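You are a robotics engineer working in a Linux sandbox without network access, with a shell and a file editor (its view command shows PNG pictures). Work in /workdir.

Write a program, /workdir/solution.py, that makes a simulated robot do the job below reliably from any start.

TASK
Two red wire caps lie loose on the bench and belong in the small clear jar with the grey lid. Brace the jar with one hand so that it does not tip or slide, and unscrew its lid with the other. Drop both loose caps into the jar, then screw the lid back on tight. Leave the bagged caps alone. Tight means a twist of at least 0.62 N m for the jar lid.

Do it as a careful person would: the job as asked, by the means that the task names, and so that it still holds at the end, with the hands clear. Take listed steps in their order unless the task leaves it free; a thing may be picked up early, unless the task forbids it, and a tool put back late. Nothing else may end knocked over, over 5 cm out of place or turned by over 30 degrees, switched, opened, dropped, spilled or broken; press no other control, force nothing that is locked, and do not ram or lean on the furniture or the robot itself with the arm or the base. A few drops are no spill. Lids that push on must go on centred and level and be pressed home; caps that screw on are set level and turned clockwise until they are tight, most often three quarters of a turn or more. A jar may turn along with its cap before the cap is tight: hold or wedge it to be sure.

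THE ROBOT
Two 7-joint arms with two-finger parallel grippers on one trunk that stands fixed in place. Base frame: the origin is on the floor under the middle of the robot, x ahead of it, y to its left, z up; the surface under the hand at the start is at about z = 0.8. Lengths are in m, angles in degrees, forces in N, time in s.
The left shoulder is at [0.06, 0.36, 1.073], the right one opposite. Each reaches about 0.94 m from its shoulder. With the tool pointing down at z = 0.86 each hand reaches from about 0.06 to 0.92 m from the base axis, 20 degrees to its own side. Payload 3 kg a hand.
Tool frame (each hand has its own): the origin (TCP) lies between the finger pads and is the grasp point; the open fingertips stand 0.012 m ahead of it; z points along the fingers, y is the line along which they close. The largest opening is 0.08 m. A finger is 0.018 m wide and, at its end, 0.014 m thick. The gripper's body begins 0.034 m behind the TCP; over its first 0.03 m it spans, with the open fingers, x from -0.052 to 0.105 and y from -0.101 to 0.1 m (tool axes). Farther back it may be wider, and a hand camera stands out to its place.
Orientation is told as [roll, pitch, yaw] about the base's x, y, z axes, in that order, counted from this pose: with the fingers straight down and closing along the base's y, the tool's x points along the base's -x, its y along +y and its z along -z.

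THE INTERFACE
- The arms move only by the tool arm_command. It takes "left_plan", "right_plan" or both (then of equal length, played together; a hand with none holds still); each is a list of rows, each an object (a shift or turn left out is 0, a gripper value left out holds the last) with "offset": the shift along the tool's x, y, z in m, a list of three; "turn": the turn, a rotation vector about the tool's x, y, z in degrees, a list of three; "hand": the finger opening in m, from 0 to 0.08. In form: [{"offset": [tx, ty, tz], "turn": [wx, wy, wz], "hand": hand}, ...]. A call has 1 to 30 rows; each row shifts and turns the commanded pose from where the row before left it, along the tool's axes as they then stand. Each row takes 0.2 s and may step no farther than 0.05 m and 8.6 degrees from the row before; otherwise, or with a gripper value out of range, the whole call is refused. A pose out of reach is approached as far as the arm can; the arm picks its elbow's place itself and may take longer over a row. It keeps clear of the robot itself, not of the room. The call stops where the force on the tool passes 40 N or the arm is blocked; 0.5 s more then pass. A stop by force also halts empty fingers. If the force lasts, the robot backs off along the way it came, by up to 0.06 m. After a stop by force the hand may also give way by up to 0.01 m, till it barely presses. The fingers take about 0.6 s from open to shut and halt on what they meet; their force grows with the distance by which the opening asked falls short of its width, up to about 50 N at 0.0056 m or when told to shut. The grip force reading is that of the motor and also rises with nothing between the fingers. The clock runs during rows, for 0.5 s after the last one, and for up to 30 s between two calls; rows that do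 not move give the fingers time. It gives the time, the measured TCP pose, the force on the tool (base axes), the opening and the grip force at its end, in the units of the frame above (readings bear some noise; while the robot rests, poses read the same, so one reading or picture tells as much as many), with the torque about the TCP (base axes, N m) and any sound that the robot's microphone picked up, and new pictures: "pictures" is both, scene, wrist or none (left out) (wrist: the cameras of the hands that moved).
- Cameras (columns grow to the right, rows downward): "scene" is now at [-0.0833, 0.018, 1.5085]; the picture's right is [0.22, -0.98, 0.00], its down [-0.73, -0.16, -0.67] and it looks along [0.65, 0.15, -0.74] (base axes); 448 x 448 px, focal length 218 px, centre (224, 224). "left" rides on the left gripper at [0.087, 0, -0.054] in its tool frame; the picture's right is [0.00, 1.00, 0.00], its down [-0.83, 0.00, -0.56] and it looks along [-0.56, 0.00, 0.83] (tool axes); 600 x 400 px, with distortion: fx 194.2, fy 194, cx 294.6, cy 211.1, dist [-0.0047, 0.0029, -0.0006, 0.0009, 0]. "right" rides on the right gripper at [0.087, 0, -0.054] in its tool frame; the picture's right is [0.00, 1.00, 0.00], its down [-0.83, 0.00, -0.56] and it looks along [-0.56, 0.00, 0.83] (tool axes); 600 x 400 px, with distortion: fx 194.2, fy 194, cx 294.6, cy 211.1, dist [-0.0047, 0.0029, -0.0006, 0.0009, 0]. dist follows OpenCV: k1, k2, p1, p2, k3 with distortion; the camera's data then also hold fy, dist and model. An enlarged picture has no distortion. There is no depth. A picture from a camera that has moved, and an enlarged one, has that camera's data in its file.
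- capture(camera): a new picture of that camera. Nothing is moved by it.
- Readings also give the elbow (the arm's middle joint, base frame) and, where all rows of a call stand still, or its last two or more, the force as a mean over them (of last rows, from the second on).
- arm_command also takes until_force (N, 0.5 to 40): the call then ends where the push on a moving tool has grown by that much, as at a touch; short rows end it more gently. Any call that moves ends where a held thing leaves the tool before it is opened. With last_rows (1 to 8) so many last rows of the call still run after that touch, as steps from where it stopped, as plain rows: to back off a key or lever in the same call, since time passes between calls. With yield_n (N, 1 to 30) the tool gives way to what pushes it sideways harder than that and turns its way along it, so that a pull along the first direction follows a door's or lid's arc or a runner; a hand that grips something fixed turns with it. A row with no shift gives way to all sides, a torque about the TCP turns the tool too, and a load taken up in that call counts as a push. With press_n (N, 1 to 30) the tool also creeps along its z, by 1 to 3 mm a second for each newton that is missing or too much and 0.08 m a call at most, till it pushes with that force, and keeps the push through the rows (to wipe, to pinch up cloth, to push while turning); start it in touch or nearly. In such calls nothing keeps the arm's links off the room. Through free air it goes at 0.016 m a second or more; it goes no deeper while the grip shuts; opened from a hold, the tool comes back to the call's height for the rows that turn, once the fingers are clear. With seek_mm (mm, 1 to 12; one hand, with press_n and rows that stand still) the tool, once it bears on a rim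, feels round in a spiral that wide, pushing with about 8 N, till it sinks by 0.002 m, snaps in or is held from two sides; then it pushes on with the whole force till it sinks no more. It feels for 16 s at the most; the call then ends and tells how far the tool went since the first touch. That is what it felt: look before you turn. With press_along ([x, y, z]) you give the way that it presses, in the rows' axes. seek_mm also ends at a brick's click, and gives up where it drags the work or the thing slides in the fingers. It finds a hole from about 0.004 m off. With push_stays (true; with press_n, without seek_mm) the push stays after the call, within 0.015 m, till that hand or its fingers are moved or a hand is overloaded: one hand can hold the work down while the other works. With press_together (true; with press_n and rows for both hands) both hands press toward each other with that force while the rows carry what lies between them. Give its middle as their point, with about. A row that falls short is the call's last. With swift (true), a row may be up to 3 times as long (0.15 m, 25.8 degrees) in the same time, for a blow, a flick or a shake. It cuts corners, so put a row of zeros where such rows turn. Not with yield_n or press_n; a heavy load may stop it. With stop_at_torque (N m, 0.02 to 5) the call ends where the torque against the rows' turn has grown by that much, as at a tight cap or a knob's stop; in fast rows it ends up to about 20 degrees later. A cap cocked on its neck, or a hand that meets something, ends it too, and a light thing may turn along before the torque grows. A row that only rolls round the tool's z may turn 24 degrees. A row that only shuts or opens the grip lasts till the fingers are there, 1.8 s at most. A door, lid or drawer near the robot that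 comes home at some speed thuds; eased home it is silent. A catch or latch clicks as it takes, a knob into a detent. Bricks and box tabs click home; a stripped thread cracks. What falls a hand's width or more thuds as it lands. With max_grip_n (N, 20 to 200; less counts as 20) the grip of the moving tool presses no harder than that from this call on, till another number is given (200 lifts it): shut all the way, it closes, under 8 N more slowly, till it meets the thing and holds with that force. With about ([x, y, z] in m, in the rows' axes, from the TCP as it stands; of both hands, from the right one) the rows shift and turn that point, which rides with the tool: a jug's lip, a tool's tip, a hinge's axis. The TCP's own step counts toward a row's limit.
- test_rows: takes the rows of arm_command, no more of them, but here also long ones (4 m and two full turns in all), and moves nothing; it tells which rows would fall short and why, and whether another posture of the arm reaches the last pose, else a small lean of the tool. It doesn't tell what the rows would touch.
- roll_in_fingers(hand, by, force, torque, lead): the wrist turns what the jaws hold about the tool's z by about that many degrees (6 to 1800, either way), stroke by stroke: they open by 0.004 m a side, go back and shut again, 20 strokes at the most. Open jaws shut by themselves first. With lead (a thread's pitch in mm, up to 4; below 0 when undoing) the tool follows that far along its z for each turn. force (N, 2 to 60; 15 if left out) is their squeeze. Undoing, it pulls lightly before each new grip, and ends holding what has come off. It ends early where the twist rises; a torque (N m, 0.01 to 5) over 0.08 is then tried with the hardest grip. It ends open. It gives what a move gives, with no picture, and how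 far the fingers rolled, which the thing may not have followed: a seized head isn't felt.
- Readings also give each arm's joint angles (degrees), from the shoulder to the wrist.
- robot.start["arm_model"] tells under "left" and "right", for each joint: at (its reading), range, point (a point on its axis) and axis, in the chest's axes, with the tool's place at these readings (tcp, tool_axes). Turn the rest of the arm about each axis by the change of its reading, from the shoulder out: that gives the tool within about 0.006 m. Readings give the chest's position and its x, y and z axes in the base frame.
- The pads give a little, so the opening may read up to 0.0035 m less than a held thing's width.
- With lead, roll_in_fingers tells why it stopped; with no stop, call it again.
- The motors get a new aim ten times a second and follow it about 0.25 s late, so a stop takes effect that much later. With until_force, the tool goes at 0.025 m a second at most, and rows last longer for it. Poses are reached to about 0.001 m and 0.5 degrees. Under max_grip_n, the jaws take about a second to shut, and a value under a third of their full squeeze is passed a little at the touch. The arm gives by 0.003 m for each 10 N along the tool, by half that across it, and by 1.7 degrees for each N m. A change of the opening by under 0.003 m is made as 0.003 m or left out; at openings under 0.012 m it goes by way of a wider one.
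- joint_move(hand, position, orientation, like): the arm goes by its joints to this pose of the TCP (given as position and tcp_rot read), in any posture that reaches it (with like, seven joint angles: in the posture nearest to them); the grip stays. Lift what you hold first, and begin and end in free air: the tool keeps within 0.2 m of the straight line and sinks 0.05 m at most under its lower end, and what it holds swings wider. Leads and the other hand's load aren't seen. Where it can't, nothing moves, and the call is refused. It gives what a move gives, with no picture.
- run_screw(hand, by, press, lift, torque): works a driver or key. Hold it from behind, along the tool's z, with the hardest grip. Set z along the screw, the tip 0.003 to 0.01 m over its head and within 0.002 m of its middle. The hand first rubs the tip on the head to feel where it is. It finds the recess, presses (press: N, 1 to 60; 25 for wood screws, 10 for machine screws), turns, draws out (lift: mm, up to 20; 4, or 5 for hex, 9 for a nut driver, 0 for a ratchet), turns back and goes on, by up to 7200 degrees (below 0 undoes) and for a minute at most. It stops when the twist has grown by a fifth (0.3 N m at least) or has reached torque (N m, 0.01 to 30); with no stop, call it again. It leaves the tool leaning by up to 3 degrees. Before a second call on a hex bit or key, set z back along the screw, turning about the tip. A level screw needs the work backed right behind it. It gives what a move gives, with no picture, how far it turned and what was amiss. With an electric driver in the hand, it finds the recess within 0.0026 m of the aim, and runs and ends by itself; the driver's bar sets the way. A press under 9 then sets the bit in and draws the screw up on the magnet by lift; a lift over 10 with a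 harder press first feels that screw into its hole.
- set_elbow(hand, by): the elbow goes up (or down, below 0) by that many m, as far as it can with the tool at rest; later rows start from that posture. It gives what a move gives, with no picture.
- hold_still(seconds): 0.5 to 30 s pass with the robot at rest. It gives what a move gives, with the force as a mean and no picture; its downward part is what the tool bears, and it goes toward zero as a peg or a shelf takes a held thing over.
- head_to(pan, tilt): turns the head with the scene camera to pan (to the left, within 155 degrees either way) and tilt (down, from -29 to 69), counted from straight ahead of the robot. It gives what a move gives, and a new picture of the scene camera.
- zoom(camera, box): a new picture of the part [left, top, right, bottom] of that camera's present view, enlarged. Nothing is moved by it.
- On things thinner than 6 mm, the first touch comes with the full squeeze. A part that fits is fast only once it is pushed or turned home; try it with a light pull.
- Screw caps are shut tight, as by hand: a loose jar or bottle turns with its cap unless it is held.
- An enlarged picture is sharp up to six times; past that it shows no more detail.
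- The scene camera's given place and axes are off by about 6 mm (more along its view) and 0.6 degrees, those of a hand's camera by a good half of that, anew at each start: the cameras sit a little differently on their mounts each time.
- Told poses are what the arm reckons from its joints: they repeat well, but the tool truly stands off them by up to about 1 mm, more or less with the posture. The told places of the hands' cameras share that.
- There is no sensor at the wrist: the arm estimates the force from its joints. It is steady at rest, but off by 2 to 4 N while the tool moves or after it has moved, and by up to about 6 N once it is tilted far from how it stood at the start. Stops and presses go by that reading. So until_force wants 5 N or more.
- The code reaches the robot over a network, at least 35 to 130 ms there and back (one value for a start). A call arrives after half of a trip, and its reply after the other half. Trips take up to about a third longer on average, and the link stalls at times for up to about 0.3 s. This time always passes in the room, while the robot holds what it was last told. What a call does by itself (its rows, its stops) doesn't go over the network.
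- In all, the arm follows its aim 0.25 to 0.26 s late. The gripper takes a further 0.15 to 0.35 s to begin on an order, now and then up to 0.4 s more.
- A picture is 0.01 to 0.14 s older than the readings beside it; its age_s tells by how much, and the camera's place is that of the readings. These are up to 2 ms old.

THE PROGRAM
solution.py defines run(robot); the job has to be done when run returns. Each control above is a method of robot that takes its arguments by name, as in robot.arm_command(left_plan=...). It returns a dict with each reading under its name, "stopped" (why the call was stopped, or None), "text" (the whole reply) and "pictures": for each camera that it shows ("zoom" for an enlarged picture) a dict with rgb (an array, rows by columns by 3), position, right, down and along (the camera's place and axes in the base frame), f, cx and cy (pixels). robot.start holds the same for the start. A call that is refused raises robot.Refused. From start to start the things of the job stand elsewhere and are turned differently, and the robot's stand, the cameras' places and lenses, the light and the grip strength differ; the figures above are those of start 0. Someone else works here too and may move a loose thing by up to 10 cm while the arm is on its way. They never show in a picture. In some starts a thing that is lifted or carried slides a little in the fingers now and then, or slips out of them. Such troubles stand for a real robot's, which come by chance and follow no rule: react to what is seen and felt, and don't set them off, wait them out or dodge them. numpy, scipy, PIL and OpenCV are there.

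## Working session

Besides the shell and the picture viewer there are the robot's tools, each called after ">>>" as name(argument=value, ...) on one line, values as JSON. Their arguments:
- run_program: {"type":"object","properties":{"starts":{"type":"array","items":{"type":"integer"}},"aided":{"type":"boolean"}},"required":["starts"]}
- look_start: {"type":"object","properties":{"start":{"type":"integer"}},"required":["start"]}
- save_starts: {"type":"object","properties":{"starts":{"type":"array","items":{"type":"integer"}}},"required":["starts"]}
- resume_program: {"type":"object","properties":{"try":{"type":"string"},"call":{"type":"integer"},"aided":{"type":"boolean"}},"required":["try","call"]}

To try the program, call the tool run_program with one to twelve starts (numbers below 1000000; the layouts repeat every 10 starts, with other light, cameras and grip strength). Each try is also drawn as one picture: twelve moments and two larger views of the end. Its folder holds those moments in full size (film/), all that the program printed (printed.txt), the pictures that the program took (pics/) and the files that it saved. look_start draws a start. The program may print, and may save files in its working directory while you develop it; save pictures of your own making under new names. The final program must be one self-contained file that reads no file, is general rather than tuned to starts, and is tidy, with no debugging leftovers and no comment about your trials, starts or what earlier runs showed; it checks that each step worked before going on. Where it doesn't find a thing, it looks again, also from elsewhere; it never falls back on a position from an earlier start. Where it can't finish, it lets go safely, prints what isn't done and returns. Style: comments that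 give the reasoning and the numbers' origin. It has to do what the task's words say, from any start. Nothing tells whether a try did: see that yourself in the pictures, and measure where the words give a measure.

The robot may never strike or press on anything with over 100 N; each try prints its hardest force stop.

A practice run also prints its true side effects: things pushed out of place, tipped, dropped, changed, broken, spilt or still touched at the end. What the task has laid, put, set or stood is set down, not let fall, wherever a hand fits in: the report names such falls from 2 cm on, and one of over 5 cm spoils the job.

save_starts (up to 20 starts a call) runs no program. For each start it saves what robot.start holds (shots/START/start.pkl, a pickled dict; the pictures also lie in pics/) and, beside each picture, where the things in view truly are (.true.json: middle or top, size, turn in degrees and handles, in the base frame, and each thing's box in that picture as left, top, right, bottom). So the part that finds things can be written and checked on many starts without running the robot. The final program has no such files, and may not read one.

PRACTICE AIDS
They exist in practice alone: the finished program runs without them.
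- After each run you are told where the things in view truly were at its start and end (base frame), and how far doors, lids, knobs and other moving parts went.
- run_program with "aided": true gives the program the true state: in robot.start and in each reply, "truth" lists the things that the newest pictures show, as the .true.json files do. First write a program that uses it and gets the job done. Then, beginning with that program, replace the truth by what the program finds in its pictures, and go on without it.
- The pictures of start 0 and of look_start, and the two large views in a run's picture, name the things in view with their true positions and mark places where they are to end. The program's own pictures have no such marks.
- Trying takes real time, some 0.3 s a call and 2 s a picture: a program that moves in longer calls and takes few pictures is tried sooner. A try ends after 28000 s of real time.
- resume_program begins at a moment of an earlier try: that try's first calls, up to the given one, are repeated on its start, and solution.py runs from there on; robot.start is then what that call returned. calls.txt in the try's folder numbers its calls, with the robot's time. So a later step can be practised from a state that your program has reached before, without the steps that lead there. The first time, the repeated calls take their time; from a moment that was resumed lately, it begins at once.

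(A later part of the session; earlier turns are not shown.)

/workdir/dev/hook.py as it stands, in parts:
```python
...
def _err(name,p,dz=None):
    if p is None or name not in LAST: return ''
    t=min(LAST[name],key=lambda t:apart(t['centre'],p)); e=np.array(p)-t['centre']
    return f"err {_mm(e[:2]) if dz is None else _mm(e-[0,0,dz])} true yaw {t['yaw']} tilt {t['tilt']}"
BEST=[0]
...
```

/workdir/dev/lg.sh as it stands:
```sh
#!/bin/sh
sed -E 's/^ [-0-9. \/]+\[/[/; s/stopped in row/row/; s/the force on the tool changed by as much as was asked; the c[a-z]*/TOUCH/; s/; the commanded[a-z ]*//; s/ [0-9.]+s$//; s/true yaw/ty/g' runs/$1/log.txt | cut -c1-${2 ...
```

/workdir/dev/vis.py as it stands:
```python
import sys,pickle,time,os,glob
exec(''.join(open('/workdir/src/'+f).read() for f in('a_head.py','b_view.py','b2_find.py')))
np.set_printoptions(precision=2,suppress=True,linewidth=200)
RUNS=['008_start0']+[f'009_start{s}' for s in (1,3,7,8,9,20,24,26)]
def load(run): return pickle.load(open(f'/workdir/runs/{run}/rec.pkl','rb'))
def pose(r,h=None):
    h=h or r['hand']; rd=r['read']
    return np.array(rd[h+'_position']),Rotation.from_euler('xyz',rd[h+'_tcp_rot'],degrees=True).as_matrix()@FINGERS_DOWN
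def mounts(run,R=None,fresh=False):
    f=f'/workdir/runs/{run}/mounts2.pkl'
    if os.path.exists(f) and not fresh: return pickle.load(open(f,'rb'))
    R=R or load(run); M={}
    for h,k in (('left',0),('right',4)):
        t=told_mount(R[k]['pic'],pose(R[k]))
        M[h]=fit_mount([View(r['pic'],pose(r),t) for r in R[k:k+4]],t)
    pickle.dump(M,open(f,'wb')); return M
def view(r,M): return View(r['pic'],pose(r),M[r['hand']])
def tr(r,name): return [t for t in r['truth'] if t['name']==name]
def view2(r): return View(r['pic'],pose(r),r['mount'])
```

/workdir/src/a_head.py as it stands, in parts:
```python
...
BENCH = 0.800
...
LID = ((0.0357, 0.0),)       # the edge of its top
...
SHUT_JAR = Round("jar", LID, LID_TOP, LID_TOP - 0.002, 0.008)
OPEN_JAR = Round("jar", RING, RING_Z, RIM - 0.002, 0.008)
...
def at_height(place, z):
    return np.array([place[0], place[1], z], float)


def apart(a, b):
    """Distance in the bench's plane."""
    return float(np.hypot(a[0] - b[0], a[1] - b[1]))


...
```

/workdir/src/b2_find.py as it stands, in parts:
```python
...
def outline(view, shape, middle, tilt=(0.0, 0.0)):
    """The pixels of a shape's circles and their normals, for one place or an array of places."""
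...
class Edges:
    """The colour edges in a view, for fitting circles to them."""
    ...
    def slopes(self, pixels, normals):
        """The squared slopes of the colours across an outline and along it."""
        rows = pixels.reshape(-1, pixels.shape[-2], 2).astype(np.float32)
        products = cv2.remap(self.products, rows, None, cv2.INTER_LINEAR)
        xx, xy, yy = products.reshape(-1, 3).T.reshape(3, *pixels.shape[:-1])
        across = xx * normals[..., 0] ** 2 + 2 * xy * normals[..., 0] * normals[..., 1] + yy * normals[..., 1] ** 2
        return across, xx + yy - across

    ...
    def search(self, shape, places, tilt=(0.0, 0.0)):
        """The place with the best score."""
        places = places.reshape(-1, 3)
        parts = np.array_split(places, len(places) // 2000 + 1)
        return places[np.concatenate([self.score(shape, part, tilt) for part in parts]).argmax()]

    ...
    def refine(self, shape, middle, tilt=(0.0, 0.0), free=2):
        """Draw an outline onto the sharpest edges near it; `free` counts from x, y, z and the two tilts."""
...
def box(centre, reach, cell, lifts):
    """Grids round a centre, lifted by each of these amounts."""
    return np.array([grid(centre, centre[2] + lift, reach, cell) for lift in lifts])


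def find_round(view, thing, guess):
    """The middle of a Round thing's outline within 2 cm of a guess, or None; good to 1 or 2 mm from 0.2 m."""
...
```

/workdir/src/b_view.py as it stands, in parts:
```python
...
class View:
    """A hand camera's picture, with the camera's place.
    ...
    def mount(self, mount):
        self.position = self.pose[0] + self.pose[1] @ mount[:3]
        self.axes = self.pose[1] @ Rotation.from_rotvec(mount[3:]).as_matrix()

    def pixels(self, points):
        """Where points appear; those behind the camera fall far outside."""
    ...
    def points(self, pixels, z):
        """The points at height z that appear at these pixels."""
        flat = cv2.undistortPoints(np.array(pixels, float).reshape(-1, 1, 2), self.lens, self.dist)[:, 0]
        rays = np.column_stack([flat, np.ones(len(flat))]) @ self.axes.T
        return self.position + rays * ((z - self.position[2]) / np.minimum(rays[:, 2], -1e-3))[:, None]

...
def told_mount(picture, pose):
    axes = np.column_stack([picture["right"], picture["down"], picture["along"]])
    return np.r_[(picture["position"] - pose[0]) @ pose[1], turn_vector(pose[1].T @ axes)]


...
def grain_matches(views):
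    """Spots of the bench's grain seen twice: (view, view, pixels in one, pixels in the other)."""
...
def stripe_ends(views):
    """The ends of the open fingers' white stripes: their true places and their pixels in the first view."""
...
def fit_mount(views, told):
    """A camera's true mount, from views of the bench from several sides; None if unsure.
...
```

```bash
cd /workdir; echo == 157; sed -E 's/stopped in row/row/; s/the force on the tool changed by as much as was asked; the[ a-z]*/TOUCH/; s/true yaw/ty/g' runs/016_start157/log.txt | awk '/== open_jar/{f=1} /== fetch_cap/{f=0} /== close_jar/{f=1} f' | grep -vE 'plan_|survey|find_(jar|caps|lid )' | cut -c1-230
```

```text
== 157
[  35.4] == open_jar
[  35.4] == brace
[  44.4] #11 find_round brace jar (array([0.7596, 0.1047]), np.float64(-1.9)) sc 0.95 err [-0.4  1.7] ty -157.0 tilt 0 0.1s
[  47.1] #12 find_round brace jar (array([0.7599, 0.1048]), np.float64(-1.4)) sc 0.94 err [-0.1  1.8] ty -157.0 tilt 0 0.1s
[  49.0] #13 find_round brace jar (array([0.7602, 0.1043]), np.float64(-1.2)) sc 0.95 err [0.2 1.3] ty -157.0 tilt 0 0.1s
[  53.0]    grip brace right  [0.7601 0.0981 0.8574] 0.0704 F [-0.2, 2.4, -2.5]  
[  53.0] #14 find_round brace jar (array([0.7606, 0.1041]), np.float64(-1.3)) sc 0.93 err [-0.4  1.1] ty -157.0 tilt 0 0.2s
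[  57.6] #15 find_lid_close [0.7608 0.1039] h 0.0 sl 0.0 sc 0.86 n 2 err [-0.2  0.9 -0.2] ty -157.0 tilt 0 jar [0.761, 0.103] -157.0 0.1s
[  63.1]    grip unscrew left  [0.7606 0.1038 0.9048] 0.0711 F [-0.1, 1.3, -0.7] tw -0.24 
[  65.6]    glide unscrew left  [0.7601 0.104  0.9054] 0.0711 F [-3.5, -0.1, -0.2] tw -0.23 
[  67.5]    release unscrew left  [0.7597 0.1049 0.9055] 0.0799 F [0.1, 0.0, -2.1] tw -0.17 
[  67.5] #16 find_lid_close [0.7609 0.1036] h 0.9 sl 0.0 sc 0.65 n 2 err [-0.1  0.6  0.7] ty -89.0 tilt 0 jar [0.761, 0.103] -157.0 0.2s
[  72.5]    grip unscrew left  [0.7608 0.1039 0.9049] 0.0706 F [0.0, 0.7, -0.8] tw -0.24 
[  75.0]    glide unscrew left  [0.76   0.1035 0.906 ] 0.0706 F [-1.4, 0.8, -2.5] tw -0.21 
[  76.0]    release unscrew left  [0.7611 0.1025 0.9063] 0.0799 F [-0.4, 0.6, -1.1] tw -0.14 
[  76.0] #17 find_lid_close [0.7606 0.1038] h 1.6 sl 0.0 sc 0.66 n 2 err [-0.4 -0.2  0.4] ty -22.0 tilt 0 jar [0.761, 0.103] -157.0 0.1s
[  80.0]    grip unscrew left  [0.7604 0.1036 0.9063] 0.07 F [2.7, 0.4, -0.9] tw -0.26 
[  82.5]    glide unscrew left  [0.7601 0.1039 0.9069] 0.07 F [-1.4, -0.3, 0.8] tw -0.30 
[  83.9]    release unscrew left  [0.7602 0.104  0.907 ] 0.0799 F [0.6, 0.1, -0.4] tw -0.21 
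[  83.9] #18 find_lid_close [0.7609 0.1034] h 2.4 sl 0.0 sc 0.66 n 2 err [-0.1  0.4  0.1] ty 47.0 tilt 0 jar [0.761, 0.103] -157.0 0.1s
[  87.9]    grip unscrew left  [0.7609 0.1038 0.9059] 0.0713 F [0.1, 0.9, 0.0] tw -0.28 
[  90.5]    glide unscrew left  [0.7605 0.1034 0.9083] 0.0713 F [-3.5, 1.9, -1.6] tw -0.20 
[  91.6]    release unscrew left  [0.7609 0.1034 0.9079] 0.0799 F [-0.8, 0.1, -1.4] tw -0.14 
[  91.6] #19 find_lid_close [0.7608 0.1045] h 3.3 sl 0.0 sc 0.61 n 2 err [-0.2  1.5  0. ] ty 115.0 tilt 0 jar [0.761, 0.104] -157.0 0.2s
[  96.0]    grip unscrew left  [0.761  0.1042 0.9079] 0.0706 F [1.0, -0.8, 1.8] tw -0.26 
[  98.6]    glide unscrew left  [0.7606 0.104  0.908 ] 0.0706 F [-2.9, -1.0, -1.9] tw -0.15 
[ 100.5]    glide lift_lid left  [0.7608 0.1042 0.9289] 0.0706 F [0.4, 0.0, -2.3] tw -0.18 
[ 107.3]    glide set_down left row 8 (left hand): TOUCH[0.7603 0.2661 0.8176] 0.0706 F [0.1, 0.6, 0.6] tw -0.11 
[ 108.4]    release set_down left  [0.7603 0.2661 0.8176] 0.0799 F [0.1, 0.5, 0.6] tw -0.11 
[ 113.3] == unbrace
[ 179.6] == close_jar
[ 179.6] == brace
[ 189.3] #33 find_round brace jar (array([0.7605, 0.1048]), np.float64(-1.6)) sc 0.79 err [-0.5  1.8] ty -157.0 tilt 0 0.1s
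[ 192.0] #34 find_round brace jar (array([0.7608, 0.104 ]), np.float64(-1.3)) sc 0.84 err [-0.2  1. ] ty -157.0 tilt 0 0.1s
[ 193.8] #35 find_round brace jar (array([0.7608, 0.1038]), np.float64(-1.3)) sc 0.83 err [-0.2  0.8] ty -157.0 tilt 0 0.1s
[ 197.6]    grip brace right  [0.7601 0.097  0.8583] 0.07 F [0.5, 3.1, -1.3]  
[ 197.6] #36 find_round brace jar (array([0.7605, 0.1036]), np.float64(-0.7)) sc 0.86 err [0.5 0.6] ty -157.0 tilt 0 0.2s
[ 202.2] #37 find_round pick_up lid (array([0.7599, 0.2654]), np.float64(0.2)) sc 0.96 err [-1.1  0.4] ty 149.0 tilt 0 0.1s
[ 203.3] #38 find_round pick_up lid (array([0.7601, 0.2653]), np.float64(0.1)) sc 0.95 err [-0.9  0.3] ty 149.0 tilt 0 0.1s
[ 208.2]    grip pick_up left  [0.7609 0.2649 0.8169] 0.0704 F [-1.1, 0.4, -1.8] tw -0.18 
[ 212.9] #39 find_lid_close [0.7615 0.1047] h 23.3 sl 0.0 sc 0.69 n 2 err [ 0.5  1.7 -0.9] ty -177.0 tilt 0 jar [0.761, 0.103] -157.0 0.2s
[ 214.8] #40 find_lid_close [0.7599 0.1034] h 18.8 sl 0.0 sc 0.54 n 2 err [-0.1  0.4 -0.5] ty -177.0 tilt 0 jar [0.761, 0.103] -157.0 0.2s
[ 218.8]    glide set_lid_on left  [0.7601 0.1031 0.9074] 0.0704 F [-1.8, -0.5, 6.2] tw -0.05 
[ 218.8] #41 find_lid_close [0.7608 0.1041] h 2.4 sl 0.0 sc 0.64 n 2 err [-0.2  1.1 -0.9] ty -177.0 tilt 0 jar [0.761, 0.103] -157.0 0.1s
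[ 220.4]    release set_lid_on left  [0.76   0.1034 0.9073] 0.0799 F [0.4, -0.5, -0.4] tw -0.10 
[ 220.4] #42 find_lid_close [0.7606 0.1043] h 2.5 sl 0.0 sc 0.73 n 2 err [-0.4  0.3 -0.8] ty -178.0 tilt 0 jar [0.761, 0.103] -157.0 0.2s
[ 223.7]    grip tighten left  [0.7608 0.1036 0.9072] 0.0704 F [-1.4, -1.2, -1.2] tw -0.08 
 0.06/-0.26 0.03/-0.28 0.08/-0.27 0.13/-0.15 0.23/-0.18 0.04/-0.17 -0.08/-0.22 -0.01/-0.23 -0.07/-0.37[ 232.4] #43 find_lid_close [0.7611 0.104 ] h 2.1 sl 0.0 sc 0.69 n 2 err [ 0.1  1.  -0.2] ty 114.0 tilt 0 jar [0.761, 0.103] -15
[ 237.3]    grip tighten left  [0.7605 0.1034 0.9059] 0.0713 F [-2.5, -0.4, -0.5] tw -0.03 
 0.00/0.03 0.15/-0.07 0.05/-0.20 0.03/-0.28 0.02/-0.23 0.07/-0.21 -0.06/-0.26 -0.11/-0.31 -0.12/-0.29[ 245.3] #44 find_lid_close [0.7609 0.1041] h 1.3 sl 0.0 sc 0.64 n 2 err [-0.1  1.1  0.1] ty 46.0 tilt 0 jar [0.761, 0.103] -158.
[ 249.8]    grip tighten left  [0.7603 0.1035 0.9066] 0.07 F [0.1, -3.0, -0.4] tw -0.13 
 0.19/-0.23 0.06/-0.29 0.02/-0.27 0.00/-0.49 -0.12/-0.19 -0.12/-0.26 0.09/-0.21 -0.05/-0.17 -0.05/-0.13[ 258.1] #45 find_lid_close [0.7608 0.104 ] h 0.4 sl 0.0 sc 0.64 n 2 err [-0.2  1.   0.1] ty -20.0 tilt 0 jar [0.761, 0.103] -1
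[ 263.9]    grip tighten left  [0.7604 0.1036 0.9052] 0.0707 F [-1.5, -0.8, -0.5] tw -0.11 
 0.18/-0.46 0.11/-0.42 0.08/-0.34 0.20/-0.32 -0.02/-0.41 0.26/0.03 0.59/0.46 0.79/0.58 1.01/0.69 0.74/0.22 0.68/0.29[ 274.2] #46 find_lid_close [0.7605 0.107 ] h -0.2 sl 0.0 sc 0.62 n 2 err [ 0.5  1.  -0.4] ty -85.0 tilt 0 jar [0.
[ 279.9]    grip tighten left  [0.7594 0.1069 0.9042] 0.0707 F [-0.1, -0.8, -0.7] tw -0.21 
 1.26/1.06[ 281.8] #47 find_lid_close [0.7606 0.1054] h -0.4 sl 0.0 sc 0.55 n 2 err [-0.4  0.4 -0.6] ty -89.0 tilt 0 jar [0.761, 0.105] -164.0 0.2s
[ 289.2] == unbrace
```

```bash
cd /workdir && echo == 152; dev/lg.sh 016_start152 150 | grep -E '==|!!|plan_(hold|shift)' | grep -v survey | cut -c1-150; echo == 147; dev/lg.sh 016_start147 170 | grep -E 'find_lid_close|!!|== (open|close|rec)' | cut -c1-160
```

```text
== 152
[  36.2] == open_jar
[  36.2] #9 plan_hold [ 0.8647 -0.0433] None
[  36.2] == move_jar
[  36.2] == shift
[  36.2] #9 plan_hold [ 0.76 -0.16] None
[  36.2] #9 plan_hold [0.76 0.08] Hold(brace='right', yaw=97.16402769914458, near=38.0, far=30.0)
[  36.2] #9 plan_shift [ 0.8647 -0.0433]->[0.76 0.08] left z [ 0.71  0.   -0.71] yaw -180
[  61.4] == open_jar
[  61.4] #13 plan_hold [0.7603 0.0785] Hold(brace='right', yaw=97.06546452836244, near=38.0, far=30.0)
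[  61.4] == brace
[ 192.0] == unbrace
[ 199.9] == fetch_cap
[ 230.2] == fetch_cap
[ 261.6] == close_jar
[ 261.6] #38 plan_hold [0.7727 0.0696] Hold(brace='right', yaw=86.09133271414271, near=38.0, far=30.0)
[ 261.6] == brace
[ 399.6] == unbrace
[ 407.6] == shift
[ 407.6] #57 plan_shift [0.7704 0.0714]->[ 0.8647 -0.0433] left z [ 0.71  0.   -0.71] yaw -180
== 147
[  36.6] == open_jar
[  60.8] #15 find_lid_close [0.7605 0.1031] h 0.0 sl 0.0 sc 0.85 n 2 err [-0.5  0.1 -0.2] ty -157.0 tilt 0 jar [0.76, 0.103] -157.0
[  70.2] #16 find_lid_close [0.7606 0.1035] h 0.6 sl 0.0 sc 0.67 n 2 err [ 0.6 -0.5  0.3] ty -89.0 tilt 0 jar [0.76, 0.104] -157.0
[  78.5] #17 find_lid_close None 0.70
[  78.5] !! open_jar Again('the lid is not where it should be')
[  78.5] == recover
[  88.8] #18 find_lid_close [0.7602 0.1035] h 1.5 sl 0.0 sc 0.92 n 2 err [0.2 0.5 0.2] ty -21.0 tilt 0 jar [0.76, 0.103] -157.0
[  88.8] == open_jar
[  93.5] #19 find_lid_close [0.7602 0.1032] h 1.5 sl 0.0 sc 0.86 n 2 err [-0.8  0.2  0.3] ty -21.0 tilt 0 jar [0.76, 0.103] -157.0
[ 104.9] #20 find_lid_close [0.7608 0.1035] h 2.1 sl 0.0 sc 0.69 n 2 err [ 0.8 -0.5 -0.2] ty 48.0 tilt 0 jar [0.76, 0.104] -157.0
[ 113.4] #21 find_lid_close [0.7609 0.1033] h 2.9 sl 0.0 sc 0.62 n 2 err [-0.1  0.3 -0.4] ty 117.0 tilt 0 jar [0.76, 0.104] -157.0
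[ 122.5] #22 find_lid_close None 0.70
[ 122.5] !! open_jar Again('the lid is not where it should be')
[ 122.5] == recover
[ 132.8] #23 find_lid_close [0.7608 0.1034] h 3.1 sl 0.0 sc 0.90 n 2 err [-0.2  0.4 -0.2] ty -175.0 tilt 0 jar [0.76, 0.104] -157.0
[ 132.8] == open_jar
[ 137.6] #24 find_lid_close [0.7607 0.1029] h 3.2 sl 0.0 sc 0.82 n 2 err [-0.3 -0.1 -0. ] ty -175.0 tilt 0 jar [0.761, 0.103] -157.0
[ 147.2] #25 find_lid_close [0.761  0.1032] h 3.0 sl 0.0 sc 0.66 n 2 err [ 0.   0.2 -0.2] ty -107.0 tilt 0 jar [0.76, 0.103] -157.0
[ 155.3] #26 find_lid_close [0.7602 0.1031] h 3.1 sl 0.0 sc 0.63 n 2 err [ 0.2  0.1 -0.2] ty -39.0 tilt 0 jar [0.76, 0.104] -157.0
[ 164.4] #27 find_lid_close [0.76  0.103] h 2.9 sl 0.0 sc 0.60 n 2 err [-0.   0.  -0.4] ty 28.0 tilt 0 jar [0.76, 0.103] -157.0
[ 172.5] #28 find_lid_close [0.7604 0.1022] h 3.1 sl 0.0 sc 0.50 n 2 err [-0.6 -0.8 -0.1] ty 96.0 tilt 1 jar [0.76, 0.104] -157.0
[ 269.7] == close_jar
[ 305.3] #48 find_lid_close [0.7574 0.1058] h 24.7 sl 0.0 sc 0.50 n 2 err [-0.6  1.8  0.5] ty 154.0 tilt 5 jar [0.76, 0.103] -157.0
[ 306.8] #49 find_lid_close [0.761  0.1018] h 17.7 sl 4.1 sc 0.59 n 2 err [-0.   0.8 -0.6] ty 154.0 tilt 5 jar [0.76, 0.103] -157.0
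[ 310.8] #50 find_lid_close [0.7598 0.1028] h 2.7 sl 0.0 sc 0.64 n 2 err [-0.2 -0.2 -0.6] ty 154.0 tilt 0 jar [0.76, 0.102] -158.0
[ 312.4] #51 find_lid_close [0.7599 0.1027] h 2.8 sl 0.0 sc 0.68 n 2 err [-0.1  0.7 -0.5] ty 154.0 tilt 0 jar [0.76, 0.102] -158.0
[ 324.1] #52 find_lid_close [0.7597 0.1019] h 2.3 sl 0.0 sc 0.58 n 2 err [-0.3 -0.1  0. ] ty 86.0 tilt 0 jar [0.76, 0.102] -158.0
[ 337.6] #53 find_lid_close [0.7595 0.1025] h 1.5 sl 0.0 sc 0.65 n 2 err [-0.5 -0.5  0.3] ty 18.0 tilt 0 jar [0.76, 0.103] -158.0
[ 351.5] #54 find_lid_close [0.7596 0.1023] h 0.8 sl 0.0 sc 0.59 n 2 err [-0.4  0.3  0.6] ty -50.0 tilt 0 jar [0.76, 0.102] -158.0
[ 368.1] #55 find_lid_close [0.7596 0.1048] h 0.2 sl 0.0 sc 0.64 n 2 err [-0.4 -0.2 -0. ] ty -114.0 tilt 0 jar [0.759, 0.105] -163.0
[ 376.3] #56 find_lid_close [0.76   0.1057] h -0.1 sl 0.0 sc 0.69 n 2 err [-0.  -0.3 -0.4] ty -118.0 tilt 0 jar [0.76, 0.106] -164.0
```

```bash
cd /workdir && sed -E 's/stopped in row/row/; s/the force on the tool changed by as much as was asked; the[ a-z]*/TOUCH/; s/true yaw/ty/g; s/np.float64//; s/array//' runs/016_start152/log.txt | awk '/== brace/{f=1} /== fetch_cap/{f=0} f' | grep -vE 'plan_|survey|find_(caps|lid )|  grip|release' | cut -c1-200 | head -60; tail -12 runs/016_start157/calls.txt | cut -c1-250
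```

```text
[  61.4] == brace
[  66.2] #14 find_jar [0.7632 0.0706] err [ 3.2 -9.4] ty -34.0 tilt 0 0.0s
[  70.3] #15 find_round brace jar (([0.7632, 0.078 ]), (3.0)) sc 0.89 err [ 3.2 -2. ] ty -34.0 tilt 0 0.1s
[  73.1] #16 find_round brace jar (([0.7636, 0.078 ]), (2.6)) sc 0.87 err [ 3.6 -2. ] ty -34.0 tilt 0 0.1s
[  75.1] #17 find_round brace jar (([0.7638, 0.0772]), (3.1)) sc 0.90 err [ 3.8 -2.8] ty -34.0 tilt 0 0.1s
[  78.9] #18 find_round brace jar (([0.7638, 0.0775]), (2.5)) sc 0.89 err [ 3.8 -2.5] ty -34.0 tilt 0 0.2s
[  83.4] #19 find_lid_close [0.7641 0.0774] h 0.1 sl 0.0 sc 0.79 n 2 err [ 4.1 -2.6 -0.1] ty -34.0 tilt 0 jar [0.76, 0.08] -34.0 0.1s
[  93.2]    glide unscrew left  [0.7635 0.0773 0.9052] 0.0699 F [-7.1, 0.6, -0.2] tw -0.04 
[  95.2] #20 find_lid_close [0.7645 0.0764] h 0.9 sl 0.0 sc 0.67 n 2 err [ 3.5 -3.6  0.6] ty 34.0 tilt 0 jar [0.761, 0.08] -34.0 0.2s
[ 103.6]    glide unscrew left  [0.764  0.0767 0.9062] 0.0705 F [-9.7, 1.6, -0.7] tw 0.05 
[ 106.2] #21 find_lid_close [0.7646 0.0767] h 1.3 sl 0.0 sc 0.63 n 2 err [ 3.6 -3.3  0. ] ty 62.0 tilt 0 jar [0.761, 0.08] -34.0 0.2s
[ 114.8]    glide unscrew left  [0.764  0.0772 0.9075] 0.0702 F [-11.1, 1.8, 1.9] tw -0.10 
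[ 117.3] #22 find_lid_close [0.7644 0.0763] h 1.0 sl 0.0 sc 0.69 n 2 err [ 3.4 -3.7 -0.2] ty 82.0 tilt 0 jar [0.761, 0.08] -34.0 0.1s
[ 125.7]    glide unscrew left  [0.7636 0.0769 0.9059] 0.0708 F [-10.9, 2.3, -1.0] tw 0.00 
[ 128.2] #23 find_lid_close [0.7646 0.0768] h 1.5 sl 0.0 sc 0.65 n 2 err [ 3.6 -3.2  0.3] ty 103.0 tilt 0 jar [0.761, 0.08] -34.0 0.1s
[ 137.1]    glide unscrew left  [0.7641 0.0766 0.9082] 0.0711 F [-11.6, 2.3, 3.4] tw 0.01 
[ 138.5]    glide lift_lid left row 4 (left hand): TOUCH[0.7643 0.0762 0.9085] 0.0711 F [-3.7, -0.9, -0.8] tw -0.02 
[ 139.3]    glide lift_lid left  [0.7648 0.0757 0.9083] 0.0711 F [-6.4, -0.1, -0.7] tw 0.01 
[ 141.3] #24 find_lid_close [0.7678 0.0736] h 2.5 sl 0.0 sc 0.57 n 2 err [ 3.8 -3.4  0.3] ty 121.0 tilt 1 jar [0.763, 0.077] -35.0 0.2s
[ 149.1]    glide unscrew left  [0.767  0.0735 0.9076] 0.0705 F [-10.6, 2.2, 1.9] tw -0.11 
[ 150.5]    glide lift_lid left row 4 (left hand): TOUCH[0.7676 0.0738 0.9107] 0.0705 F [-4.7, 0.4, -1.1] tw -0.01 
[ 151.5]    glide lift_lid left  [0.7682 0.073  0.909 ] 0.0705 F [-6.8, 1.4, 2.8] tw -0.14 
[ 152.5] #25 find_lid_close [0.7708 0.0706] h 5.6 sl 0.0 sc 0.56 n 2 err [ 3.8 -3.4  0.3] ty 167.0 tilt 1 jar [0.767, 0.074] -35.0 0.2s
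[ 158.9]    glide lift_lid left row 7 (left hand): TOUCH[0.7701 0.0705 0.9165] 0.0702 F [-1.5, -1.8, -2.2] tw -0.08 
[ 160.2]    glide lift_lid left  [0.77   0.0705 0.9127] 0.0702 F [-4.8, 0.4, 6.5] tw -0.11 
[ 162.8]    glide unscrew left  [0.7712 0.0705 0.9117] 0.0702 F [-6.3, 2.3, 7.4] tw -0.08 
[ 164.9]    glide lift_lid left row 6 (left hand): TOUCH[0.7712 0.0712 0.9195] 0.0702 F [-2.2, 1.5, -2.0] tw -0.03 
[ 166.2]    glide lift_lid left  [0.7717 0.0702 0.9157] 0.0702 F [-4.6, 2.4, 5.9] tw -0.12 
[ 167.3] #26 find_lid_close [0.7744 0.0695] h 14.8 sl 0.0 sc 0.52 n 12 err [ 4.4 -3.5 -0.5] ty -125.0 tilt 1 jar [0.77, 0.073] -35.0 4.0s
[ 176.8]    glide lift_lid left  [0.7731 0.0696 0.9267] 0.0713 F [-3.6, 0.4, -2.0] tw -0.10 
[ 185.7]    glide set_down left  [0.7409 0.2381 0.8163] 0.0713 F [-2.6, -0.5, 4.5] tw -0.05 
[ 192.0] == unbrace
[ 199.9] #28 find_jar [0.7684 0.0717] err [-0.6 -1.3] ty -35.0 tilt 0 0.0s
[ 261.6] == brace
[ 267.9] #39 find_jar [0.7693 0.063 ] err [  0.3 -10. ] ty -35.0 tilt 0 0.0s
[ 271.3] #40 find_round brace jar (([0.7718, 0.0717]), (2.5)) sc 0.78 err [ 2.8 -1.3] ty -35.0 tilt 0 0.1s
[ 274.1] #41 find_round brace jar (([0.7723, 0.0717]), (2.3)) sc 0.80 err [ 3.3 -1.3] ty -35.0 tilt 0 0.1s
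[ 276.1] #42 find_round brace jar (([0.772 , 0.0709]), (2.6)) sc 0.83 err [ 3.  -2.1] ty -35.0 tilt 0 0.2s
[ 280.2] #43 find_round brace jar (([0.7728, 0.0706]), (3.0)) sc 0.84 err [ 2.8 -2.4] ty -35.0 tilt 0 0.2s
[ 284.9] #44 find_round pick_up lid (([0.7412, 0.2389]), (0.2)) sc 0.98 err [ 1.2 -0.1] ty -92.0 tilt 0 0.1s
[ 286.3] #45 find_round pick_up lid (([0.7411, 0.2393]), (0.4)) sc 0.96 err [1.1 0.3] ty -92.0 tilt 0 0.1s
[ 295.8] #46 find_lid_close [0.7757 0.0675] h 24.1 sl 0.0 sc 0.67 n 2 err [ 3.7 -2.5 -1.1] ty -58.0 tilt 0 jar [0.77, 0.073] -35.0 0.1s
[ 297.9] #47 find_lid_close [0.773  0.0712] h 18.2 sl 0.0 sc 0.63 n 2 err [ 3.  -2.8 -1. ] ty -58.0 tilt 0 jar [0.77, 0.073] -35.0 0.2s
[ 303.1]    glide set_lid_on left row 8 (left hand): TOUCH[0.7694 0.0734 0.9067] 0.0702 F [-1.5, 0.0, 1.3] tw 0.07 
[ 303.1] #48 find_lid_close [0.7724 0.0702] h 2.3 sl 0.0 sc 0.64 n 2 err [ 3.4 -2.8 -0.9] ty -58.0 tilt 1 jar [0.769, 0.074] -35.0 0.2s
[ 304.4] #49 find_lid_close [0.7724 0.0703] h 2.4 sl 0.0 sc 0.59 n 2 err [ 3.4 -2.7 -0.8] ty -58.0 tilt 0 jar [0.769, 0.074] -35.0 0.1s
 0.22/-0.21 0.35/-0.20 0.35/-0.24 0.55/-0.17 0.30/-0.21 0.32/-0.18 0.20/-0.14 0.18/-0.01 0.24/-0.01[ 316.7] #50 find_lid_close [0.7724 0.0708] h 2.0 sl 0.0 sc 0.59 n 2 err [ 3.4 -3.2 -0.2] ty -126.0 t
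 0.16/-0.22 0.22/-0.23 0.43/-0.26 0.39/-0.23 0.22/-0.20 0.16/-0.22 0.24/-0.24 0.14/-0.33 0.27/-0.34[ 331.3] #51 find_lid_close [0.7722 0.0712] h 1.1 sl 0.0 sc 0.65 n 2 err [ 3.2 -2.8 -0.2] ty 175.0 ti
 0.19/-0.24 0.28/-0.20 0.41/-0.13 0.33/-0.18 0.24/-0.22 0.19/-0.15 0.24/-0.15 0.31/-0.16 0.27/-0.19[ 346.2] #52 find_lid_close [0.7723 0.071 ] h 0.8 sl 0.0 sc 0.60 n 2 err [ 3.3 -3.  -0.4] ty 146.0 ti
 0.15/-0.03 0.34/-0.04 0.18/-0.04 0.36/-0.05 0.32/-0.05 0.38/-0.01 0.31/-0.11 0.26/-0.07 0.06/0.02[ 360.9] #53 find_lid_close [0.7723 0.0709] h 0.5 sl 0.0 sc 0.68 n 2 err [ 3.3 -3.1 -0.8] ty 120.0 til
 0.19/-0.05 0.38/-0.09 0.29/-0.11 0.30/-0.15 0.35/-0.19 0.30/-0.09 0.23/-0.13 0.13/-0.08 0.23/-0.15[ 376.8] #54 find_lid_close [0.772  0.0711] h 0.2 sl 0.0 sc 0.65 n 2 err [ 3.  -2.9 -0.1] ty 94.0 til
 0.22/-0.04 0.20/-0.08 0.40/-0.05 0.33/-0.16 0.37/-0.20 0.50/0.04 1.09/0.36 1.07/0.52 1.10/0.64 1.35/0.76[ 392.1] #55 find_lid_close [0.772  0.0715] h -0.4 sl 0.0 sc 0.68 n 2 err [ 3.  -2.5 -0.7] ty 3
[ 399.6] == unbrace
[ 407.6] #57 find_jar [0.7704 0.0714] err [ 1.4 -1.6] ty -36.0 tilt 0 0.0s
[ 407.6] == shift
[ 412.3] #58 find_round pick_up jar (([0.7688, 0.0728]), (0.7)) sc 0.94 err [-0.2 -0.2] ty 38.0 tilt 0 0.1s
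[ 413.6] #59 find_round pick_up jar (([0.769 , 0.0728]), (0.2)) sc 0.76 err [-0.  -0.2] ty 38.0 tilt 0 0.1s
[ 424.4]    glide set_down left  [ 0.8648 -0.0429  0.8989] 0.0713 F [-1.9, 1.5, 2.9]  
[ 430.9] #61 find_jar [ 0.871  -0.0434] err [ 6.  -1.4] ty -36.0 tilt 0 0.0s
216 280.7 s arm_command
217 281.8 s arm_command
218 281.9 s capture
219 285.0 s arm_command
220 286.5 s arm_command
221 289.2 s joint_move
222 290.4 s arm_command
223 291.9 s arm_command
224 293.9 s arm_command
225 296.9 s joint_move
226 296.9 s capture
227 297.0 s capture
```

```bash
cd /workdir && cat > dev/v25.py <<'EOF'
exec(open('/workdir/dev/vis.py').read())
ims=[]; R=load('016_start147')
for i in (16,17,22):
    r=R[i]; L=tr(r,'jar lid'); v=view2(r); c=np.array(L[0]['centre'])+[0,0,.00675]; e=Edges(v)
    f=e.refine(LID,e.search(LID,box(c,.003,.001,[-.002,-.001,0,.001,.002])),free=3)
    inside=[(radius,0) for radius in (0.008,0.014,0.020,0.025,0.029)]
    px,n=outline(v,inside,f.middle); a,b=e.slopes(px,n); s=(a+b)/e.floor
    print(i,f.score,e.floor,np.mean(s>3),np.percentile(s,[50,75,90]),np.mean(s>8))
    im=cv2.resize(v.rgb.astype(np.uint8),None,fx=2,fy=2)
    for p,k in zip(px,s): 
        if k>3: cv2.circle(im,tuple(int(x) for x in (p+.5)*2),1,(255,0,0),-1)
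    cx,cy=(v.pixels(c)*2).astype(int); ims.append(im[max(cy-160,0):max(cy-160,0)+360,cx-230:cx+230])
cv2.imwrite('dev/o.png',np.hstack(ims)[...,::-1])
EOF
python3 dev/v25.py
```

```text
16 0.6724107041280072 0.00019253172 0.03888888888888889 [0.6  1.08 1.78] 0.0
17 0.7000533962373612 7.660987e-05 0.2361111111111111 [1.47 2.9  4.5 ] 0.03888888888888889
22 0.60943329847513 8.423262e-05 0.2 [1.61 2.58 4.38] 0.025
```

View /workdir/dev/o.png

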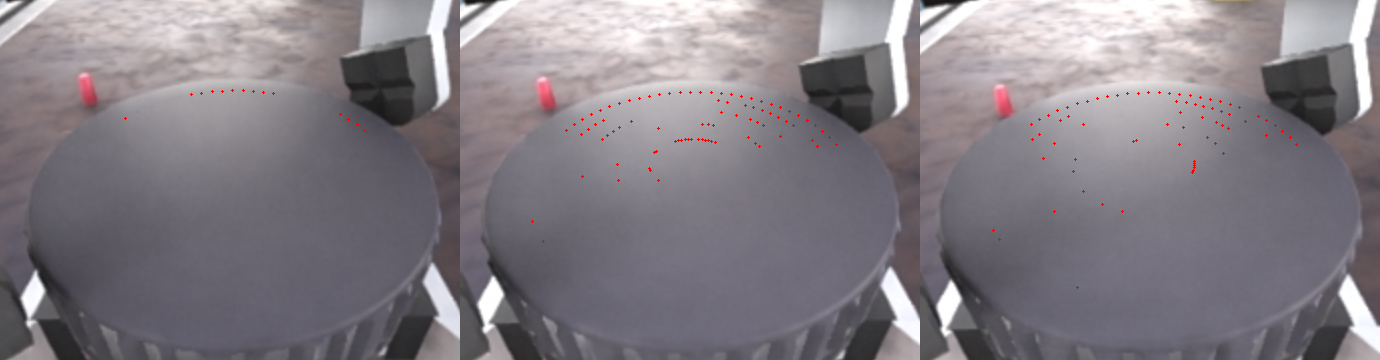

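```bash
cd /workdir && grep -h fit_mount runs/016_start152/log.txt; cat > dev/v26.py <<'EOF'
exec(open('/workdir/dev/vis.py').read())
# per run: error of the braced camera at the last brace look (tool axes), from the logs' records
RR=sorted(os.path.basename(p) for p in glob.glob('/workdir/runs/01[1246]_*'))
for run in RR:
    if not os.path.exists(f'/workdir/runs/{run}/rec.pkl'): continue
    R=load(run); out=[]
    for i,r in enumerate(R):
        J=tr(r,'plastic jar')
        if r['tag'].startswith('locate<brace') and J and apart(pose(r)[0],J[0]['centre'])<.015:
            th=OPEN_JAR if r['open'] else SHUT_JAR; m=find_round(view2(r),th,J[0]['centre']); p,Rm=pose(r)
            e=(m-at_height(J[0]['centre'],th.z))@Rm*1e3; t=(at_height(J[0]['centre'],p[2])-p)@Rm*1e3
            out.append(f"{r['hand'][0]} err(up,side,ahead) {e.round(1)} true side/ahead {t[1:].round(1)}")
    print(run[4:],*out)
EOF
python3 dev/v26.py
```

```text
[  19.1] #3 fit_mount [ 1.   0.7 -2.4] [-0.12 -0.03  0.03] 1.6s
[  36.2] #7 fit_mount [ 3.8  4.  -2.5] [-0.11 -0.29  0.62] 1.4s
start0 l err(up,side,ahead) [-0.3  0.1  0.4] true side/ahead [0.  6.6] l err(up,side,ahead) [-0.3  0.4 -0.2] true side/ahead [-0.4  6. ]
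start2 r err(up,side,ahead) [-0.5 -0.4  1. ] true side/ahead [0.2 5.1] r err(up,side,ahead) [-0.1 -0.1  0.7] true side/ahead [-0.   5.2]
start5 r err(up,side,ahead) [-0.5  0.2  1. ] true side/ahead [-0.2  7.7] r err(up,side,ahead) [-0.5  0.5 -0.2] true side/ahead [-0.5  6.8]
start101 l err(up,side,ahead) [-0.9  0.7  0.4] true side/ahead [-0.4  7. ] l err(up,side,ahead) [-0.7  1.2  0.8] true side/ahead [-1.   5.9]
start102 r err(up,side,ahead) [-1.5 -0.5  1. ] true side/ahead [0.3 8.2] r err(up,side,ahead) [-1.4  0.1  0.5] true side/ahead [-0.2  6.1]
start103 r err(up,side,ahead) [-0.7 -0.1  0.5] true side/ahead [0.1 8. ] r err(up,side,ahead) [-0.1 -0.6  0.3] true side/ahead [0.6 6.5]
start104 l err(up,side,ahead) [-0.5 -0.1  0.7] true side/ahead [0.2 6.2] l err(up,side,ahead) [-0.3 -0.2 -0. ] true side/ahead [0.2 5.3]
start105 r err(up,side,ahead) [ 0.2  1.  -0. ] true side/ahead [-1.2  4.7] r err(up,side,ahead) [ 0.4  0.5 -0.5] true side/ahead [-0.4  6. ]
start106 r err(up,side,ahead) [-0.2 -0.5 -0.9] true side/ahead [0.3 7.4] r err(up,side,ahead) [ 0.1 -0.5 -0.8] true side/ahead [0.4 6.1]
start107 r err(up,side,ahead) [-0.3 -0.8  0.7] true side/ahead [0.9 5.5] r err(up,side,ahead) [-0.2  0.1  0.6] true side/ahead [-0.1  5.6]
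start108 r err(up,side,ahead) [-0.5  0.3  0.5] true side/ahead [-0.1  6.2] r err(up,side,ahead) [-0.3  0.4  0.5] true side/ahead [-0.1  5.5]
start109 r err(up,side,ahead) [ 0.1 -0.2 -0. ] true side/ahead [0.4 6.1] r err(up,side,ahead) [-0.1  0.1  0.4] true side/ahead [0.  6.4]
start110 l err(up,side,ahead) [-0.6  1.  -0.2] true side/ahead [-0.9  7.4] l err(up,side,ahead) [-0.6  0.5 -0.2] true side/ahead [-0.4  8.1]
start115 r err(up,side,ahead) [-1.2  0.2  0.4] true side/ahead [-0.2  7.3] r err(up,side,ahead) [-1.   0.1  0.1] true side/ahead [-0.1  7.1] r err(up,side,ahead) [-1.2  0.5  0.9] true side/ahead [-0.3  6.5] r err(up,side,ahead) [-1.2  0.4  0. ] true side/ahead [-0.3  6.6] r err(up,side,ahead) [-1.1  0.7 -0. ] true side/ahead [-0.6  7.1] r err(up,side,ahead) [-1.   0.8  0.2] true side/ahead [-0.7  6.8] r err(up,side,ahead) [-1.   0.2 -0. ] true side/ahead [-0.1  7.1]
start118 r err(up,side,ahead) [-0.5 -0.1  1. ] true side/ahead [0.1 6.4] r err(up,side,ahead) [-0.4 -0.6  1.2] true side/ahead [0.5 5.8]
start102 r err(up,side,ahead) [-1.8 -0.7  0.9] true side/ahead [0.7 6.1] r err(up,side,ahead) [-1.4  0.1  1. ] true side/ahead [-0.2  4.6]
start115 r err(up,side,ahead) [-1.1  0.6  0.3] true side/ahead [-0.6  5.2] r err(up,side,ahead) [-1.1  0.5 -0.3] true side/ahead [-0.4  6.1]
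start121 l err(up,side,ahead) [-0.4 -0.8 -0.3] true side/ahead [0.8 6.1] l err(up,side,ahead) [-0.4 -0.7 -0.5] true side/ahead [0.7 6.3]
start123 r err(up,side,ahead) [-0.2  0.7 -0.4] true side/ahead [-0.9  8. ] r err(up,side,ahead) [-0.2  0.7 -0.5] true side/ahead [-0.9  7.2]
start124 l err(up,side,ahead) [0.1 0.1 0.6] true side/ahead [0.  5.8] l err(up,side,ahead) [ 0.6 -0.3  0.1] true side/ahead [0.5 5.9]
start126 r err(up,side,ahead) [-0.9 -0.6  0.5] true side/ahead [0.5 5.1] r err(up,side,ahead) [-0.7 -0.5  0.2] true side/ahead [0.5 5.2]
start140 l err(up,side,ahead) [-1.1  0.1 -0.1] true side/ahead [0.  7.2] l err(up,side,ahead) [-0.7  0.8 -0. ] true side/ahead [-0.6  6.2]
start141 l err(up,side,ahead) [-1.6  1.4  0.3] true side/ahead [-1.2  6.3] l err(up,side,ahead) [-1.5  0.6  0.7] true side/ahead [-0.4  5.7]
start142 r err(up,side,ahead) [-0.8  0.5 -0.1] true side/ahead [-0.6  6.5] r err(up,side,ahead) [-0.6  0.3 -0.3] true side/ahead [-0.4  6.4]
start143 r err(up,side,ahead) [ 0.   0.  -0.4] true side/ahead [-0.3  7.7] r err(up,side,ahead) [ 0.  -0.2  0.3] true side/ahead [0.1 5.8]
start144 l err(up,side,ahead) [-0.5 -0.6  0.7] true side/ahead [0.7 6.2] l err(up,side,ahead) [-0.3  0.3  0.3] true side/ahead [-0.3  5.9]
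start145 r err(up,side,ahead) [-0.1  0.9 -0.3] true side/ahead [-0.9  7.4] r err(up,side,ahead) [ 0.1  0.5 -0. ] true side/ahead [-0.5  5.9]
start146 r err(up,side,ahead) [-0.1 -0.3  0.8] true side/ahead [0.3 5.4] r err(up,side,ahead) [ 0.3 -0.1  0.8] true side/ahead [0.1 4.9]
start147 r err(up,side,ahead) [-0.1 -0.2 -0. ] true side/ahead [0.1 6.2] r err(up,side,ahead) [-0.2 -0.2 -0.2] true side/ahead [0.2 6.4]
start148 r err(up,side,ahead) [-0.8 -0.6  1.2] true side/ahead [0.9 5.4] r err(up,side,ahead) [-0.6 -0.8  0.2] true side/ahead [0.8 5.6]
start149 r err(up,side,ahead) [-0.5 -0.1  0.5] true side/ahead [0.3 6.4] r err(up,side,ahead) [-0.2  0.5  0.3] true side/ahead [-0.2  6.3]
start152 r err(up,side,ahead) [ 2.3  3.5 -3.1] true side/ahead [-3.3  8.6] r err(up,side,ahead) [ 2.9  2.9 -2.3] true side/ahead [-2.6  7.8]
start157 r err(up,side,ahead) [-1.2 -0.4  1.2] true side/ahead [0.8 4.9] r err(up,side,ahead) [-0.7  0.5  0.7] true side/ahead [-0.2  6. ]
```

```bash
cd /workdir && cat > dev/v27.py <<'EOF'
exec(open('/workdir/dev/vis.py').read())
ims=[]
for run,k in (('016_start152',4),('016_start152',0)):
    R=load(run); t=told_mount(R[k]['pic'],pose(R[k])); V=[View(r['pic'],pose(r),t) for r in R[k:k+4]]
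    print('ends at told',[(V[0].pixels(p)-px).round(2) for p,px in stripe_ends(V)])
    m=fit_mount(V,t); print(((m-t)[:3]*1e3).round(1),np.degrees((m-t)[3:]).round(2))
    for v in V: v.mount(m)
    E=stripe_ends(V); M=grain_matches(V)
    print('ends',[(V[0].pixels(p)-px).round(2) for p,px in E])
    for a,b,h,th in M:
        g=(a.points(h,BENCH)-b.points(th,BENCH))[:,:2]*1e3; print('  ',V.index(a),V.index(b),len(g),np.median(g,0).round(2),np.percentile(np.linalg.norm(g,axis=1),[50,80]).round(2))
    d=np.min([v.rgb for v in V],axis=0).astype(np.uint8); row=[]
    for p,px in E:
        x,y=px.astype(int); c=cv2.resize(d[y-30:y+30,x-40:x+40],None,fx=6,fy=6,interpolation=cv2.INTER_CUBIC)
        cv2.circle(c,tuple(((px-[x-40,y-30]+.5)*6).astype(int).tolist()),3,(255,0,0),-1); row.append(c)
    ims.append(np.hstack(row))
cv2.imwrite('dev/o.png',np.vstack(ims)[...,::-1])
EOF
python3 dev/v27.py
```

```text
ends at told [array([10.46,  0.62]), array([ 1.66, -0.99])]
[ 3.8  4.  -2.5] [-0.11 -0.29  0.62]
ends [array([-0.01, -0.09]), array([-0.01,  0.09])]
   0 1 175 [ 0.08 -0.25] [0.72 1.25]
   0 2 164 [ 0.05 -0.06] [0.55 1.13]
   0 3 180 [ 0.36 -0.34] [0.87 1.26]
   1 2 169 [0.1  0.19] [0.69 1.28]
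   1 3 148 [ 0.29 -0.25] [0.68 1.04]
   2 3 150 [ 0.27 -0.29] [0.78 1.19]
ends at told [array([4.22, 3.06]), array([-1.15,  2.51])]
[ 1.   0.7 -2.4] [-0.12 -0.03  0.03]
ends [array([0.02, 0.19]), array([-0.  , -0.21])]
   0 1 220 [-0.06 -0.05] [0.31 0.6 ]
   0 2 213 [0.05 0.  ] [0.32 0.62]
   0 3 215 [-0.13  0.57] [0.71 1.  ]
   1 2 198 [ 0.09 -0.  ] [0.44 0.69]
   1 3 169 [0.17 0.65] [0.72 0.96]
   2 3 176 [-0.19  0.5 ] [0.69 0.92]
```

View /workdir/dev/o.png

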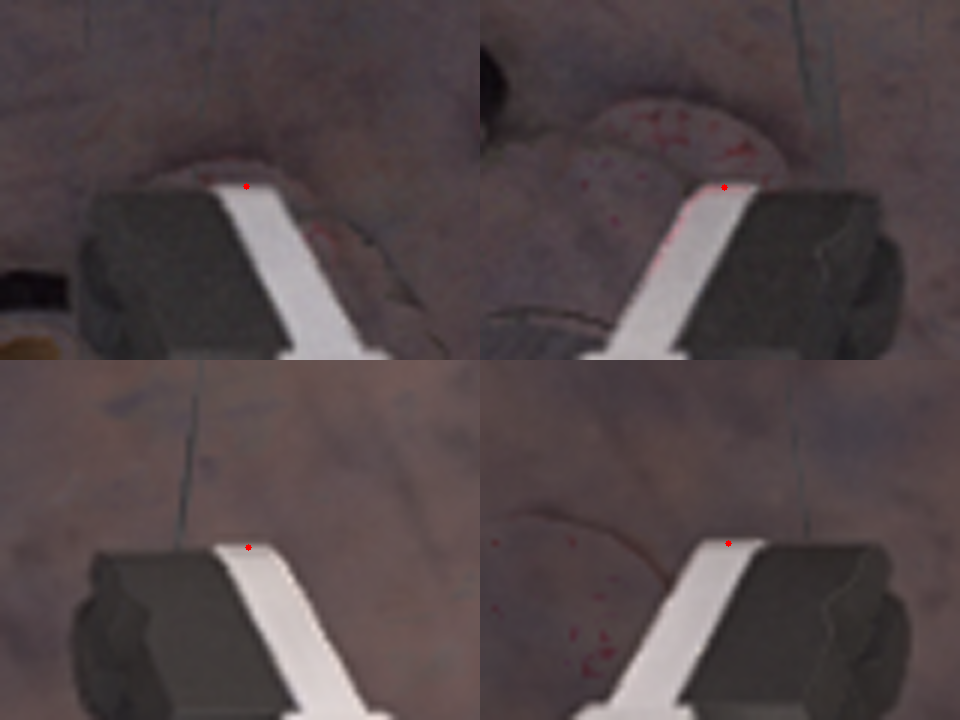

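```bash
cd /workdir && cat > dev/v28.py <<'EOF'
exec(open('/workdir/dev/vis.py').read())
R=load('016_start152')
for i,r in enumerate(R):
    if r['hand']=='right' and r['read']['right_opening']>.07 and i<40:
        t=told_mount(r['pic'],pose(r)); v=View(r['pic'],pose(r),t)
        print(i,r['tag'][:14],r['read']['right_opening'],[px.round(1) for p,px in stripe_ends([v])],r['pic']['f'],r['pic']['cx'],r['pic'].get('age_s'))
for run in sorted(os.path.basename(p) for p in glob.glob('/workdir/runs/01[46]_*')):
    R=load(run); o=[]
    for k in (0,4):
        t=told_mount(R[k]['pic'],pose(R[k])); V=[View(r['pic'],pose(r),t) for r in R[k:k+4]]
        E=stripe_ends(V); d=[(V[0].pixels(p)-px) for p,px in E]
        o+=[R[k]['read'][R[k]['hand']+'_opening'],round(float(d[0][0]-d[1][0]),1)]
    print(run,o)
EOF
python3 dev/v28.py
```

```text
4 calibrate<work 0.08 [array([390.7, 268.5]), array([191. , 270.2])] 194.2 294.6 0.026
5 calibrate<work 0.08 [array([191.2, 269.7])] 194.2 294.6 0.037
6 calibrate<work 0.08 [array([390.9, 268.7])] 194.2 294.6 0.049
7 calibrate<work 0.08 [array([390.6, 268.8]), array([191.6, 269.6])] 194.2 294.6 0.027
9 survey<g 0.08 [array([390.9, 268.8]), array([191.3, 270.6])] 194.2 294.6 0.026
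13 survey<g 0.08 [array([390.8, 268.8]), array([191.2, 270.7])] 194.2 294.6 0.041
14 brace<g 0.08 [array([390.4, 268.8]), array([191.8, 269.7])] 194.2 294.6 0.033
15 locate<brace 0.08 [array([390.4, 268.8]), array([191.9, 269.7])] 194.2 294.6 0.055
16 locate<brace 0.08 [array([390.4, 268.8]), array([191.9, 269.7])] 194.2 294.6 0.036
17 locate<brace 0.08 [array([390.5, 268.8]), array([192. , 269.7])] 194.2 294.6 0.041
28 survey<g 0.08 [array([391. , 268.9]), array([191.3, 270.6])] 194.2 294.6 0.029
33 survey<g 0.0795 [array([390.6, 268.9]), array([191.5, 270.6])] 194.2 294.6 0.03
38 survey<g 0.0795 [array([390.6, 268.9]), array([191.6, 270.6])] 194.2 294.6 0.035
39 brace<g 0.0795 [array([390. , 268.8]), array([192. , 269.8])] 194.2 294.6 0.025
014_start102 [0.0801, -0.6, 0.0801, -12.1]
014_start115 [0.0799, -18.4, 0.0799, 8.8]
014_start121 [0.08, 0.9, 0.08, 2.1]
014_start123 [0.08, 0.7, 0.08, -0.5]
014_start124 [0.08, -7.9, 0.08, -9.0]
014_start126 [0.0801, -8.3, 0.0801, -5.1]
016_start140 [0.08, 1.0, 0.08, -9.7]
016_start141 [0.0802, 5.9, 0.0802, -7.7]
016_start142 [0.08, 3.9, 0.08, 11.1]
016_start143 [0.08, 6.5, 0.08, -0.4]
016_start144 [0.0799, -8.8, 0.0799, -4.7]
016_start145 [0.08, -8.1, 0.08, -4.3]
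016_start146 [0.08, -2.5, 0.08, -0.9]
016_start147 [0.08, -12.8, 0.08, 0.6]
016_start148 [0.08, -13.1, 0.08, -5.7]
016_start149 [0.0799, -9.8, 0.0799, 11.5]
016_start152 [0.08, 5.4, 0.08, 8.8]
016_start157 [0.0799, 2.6, 0.0799, 7.4]
```

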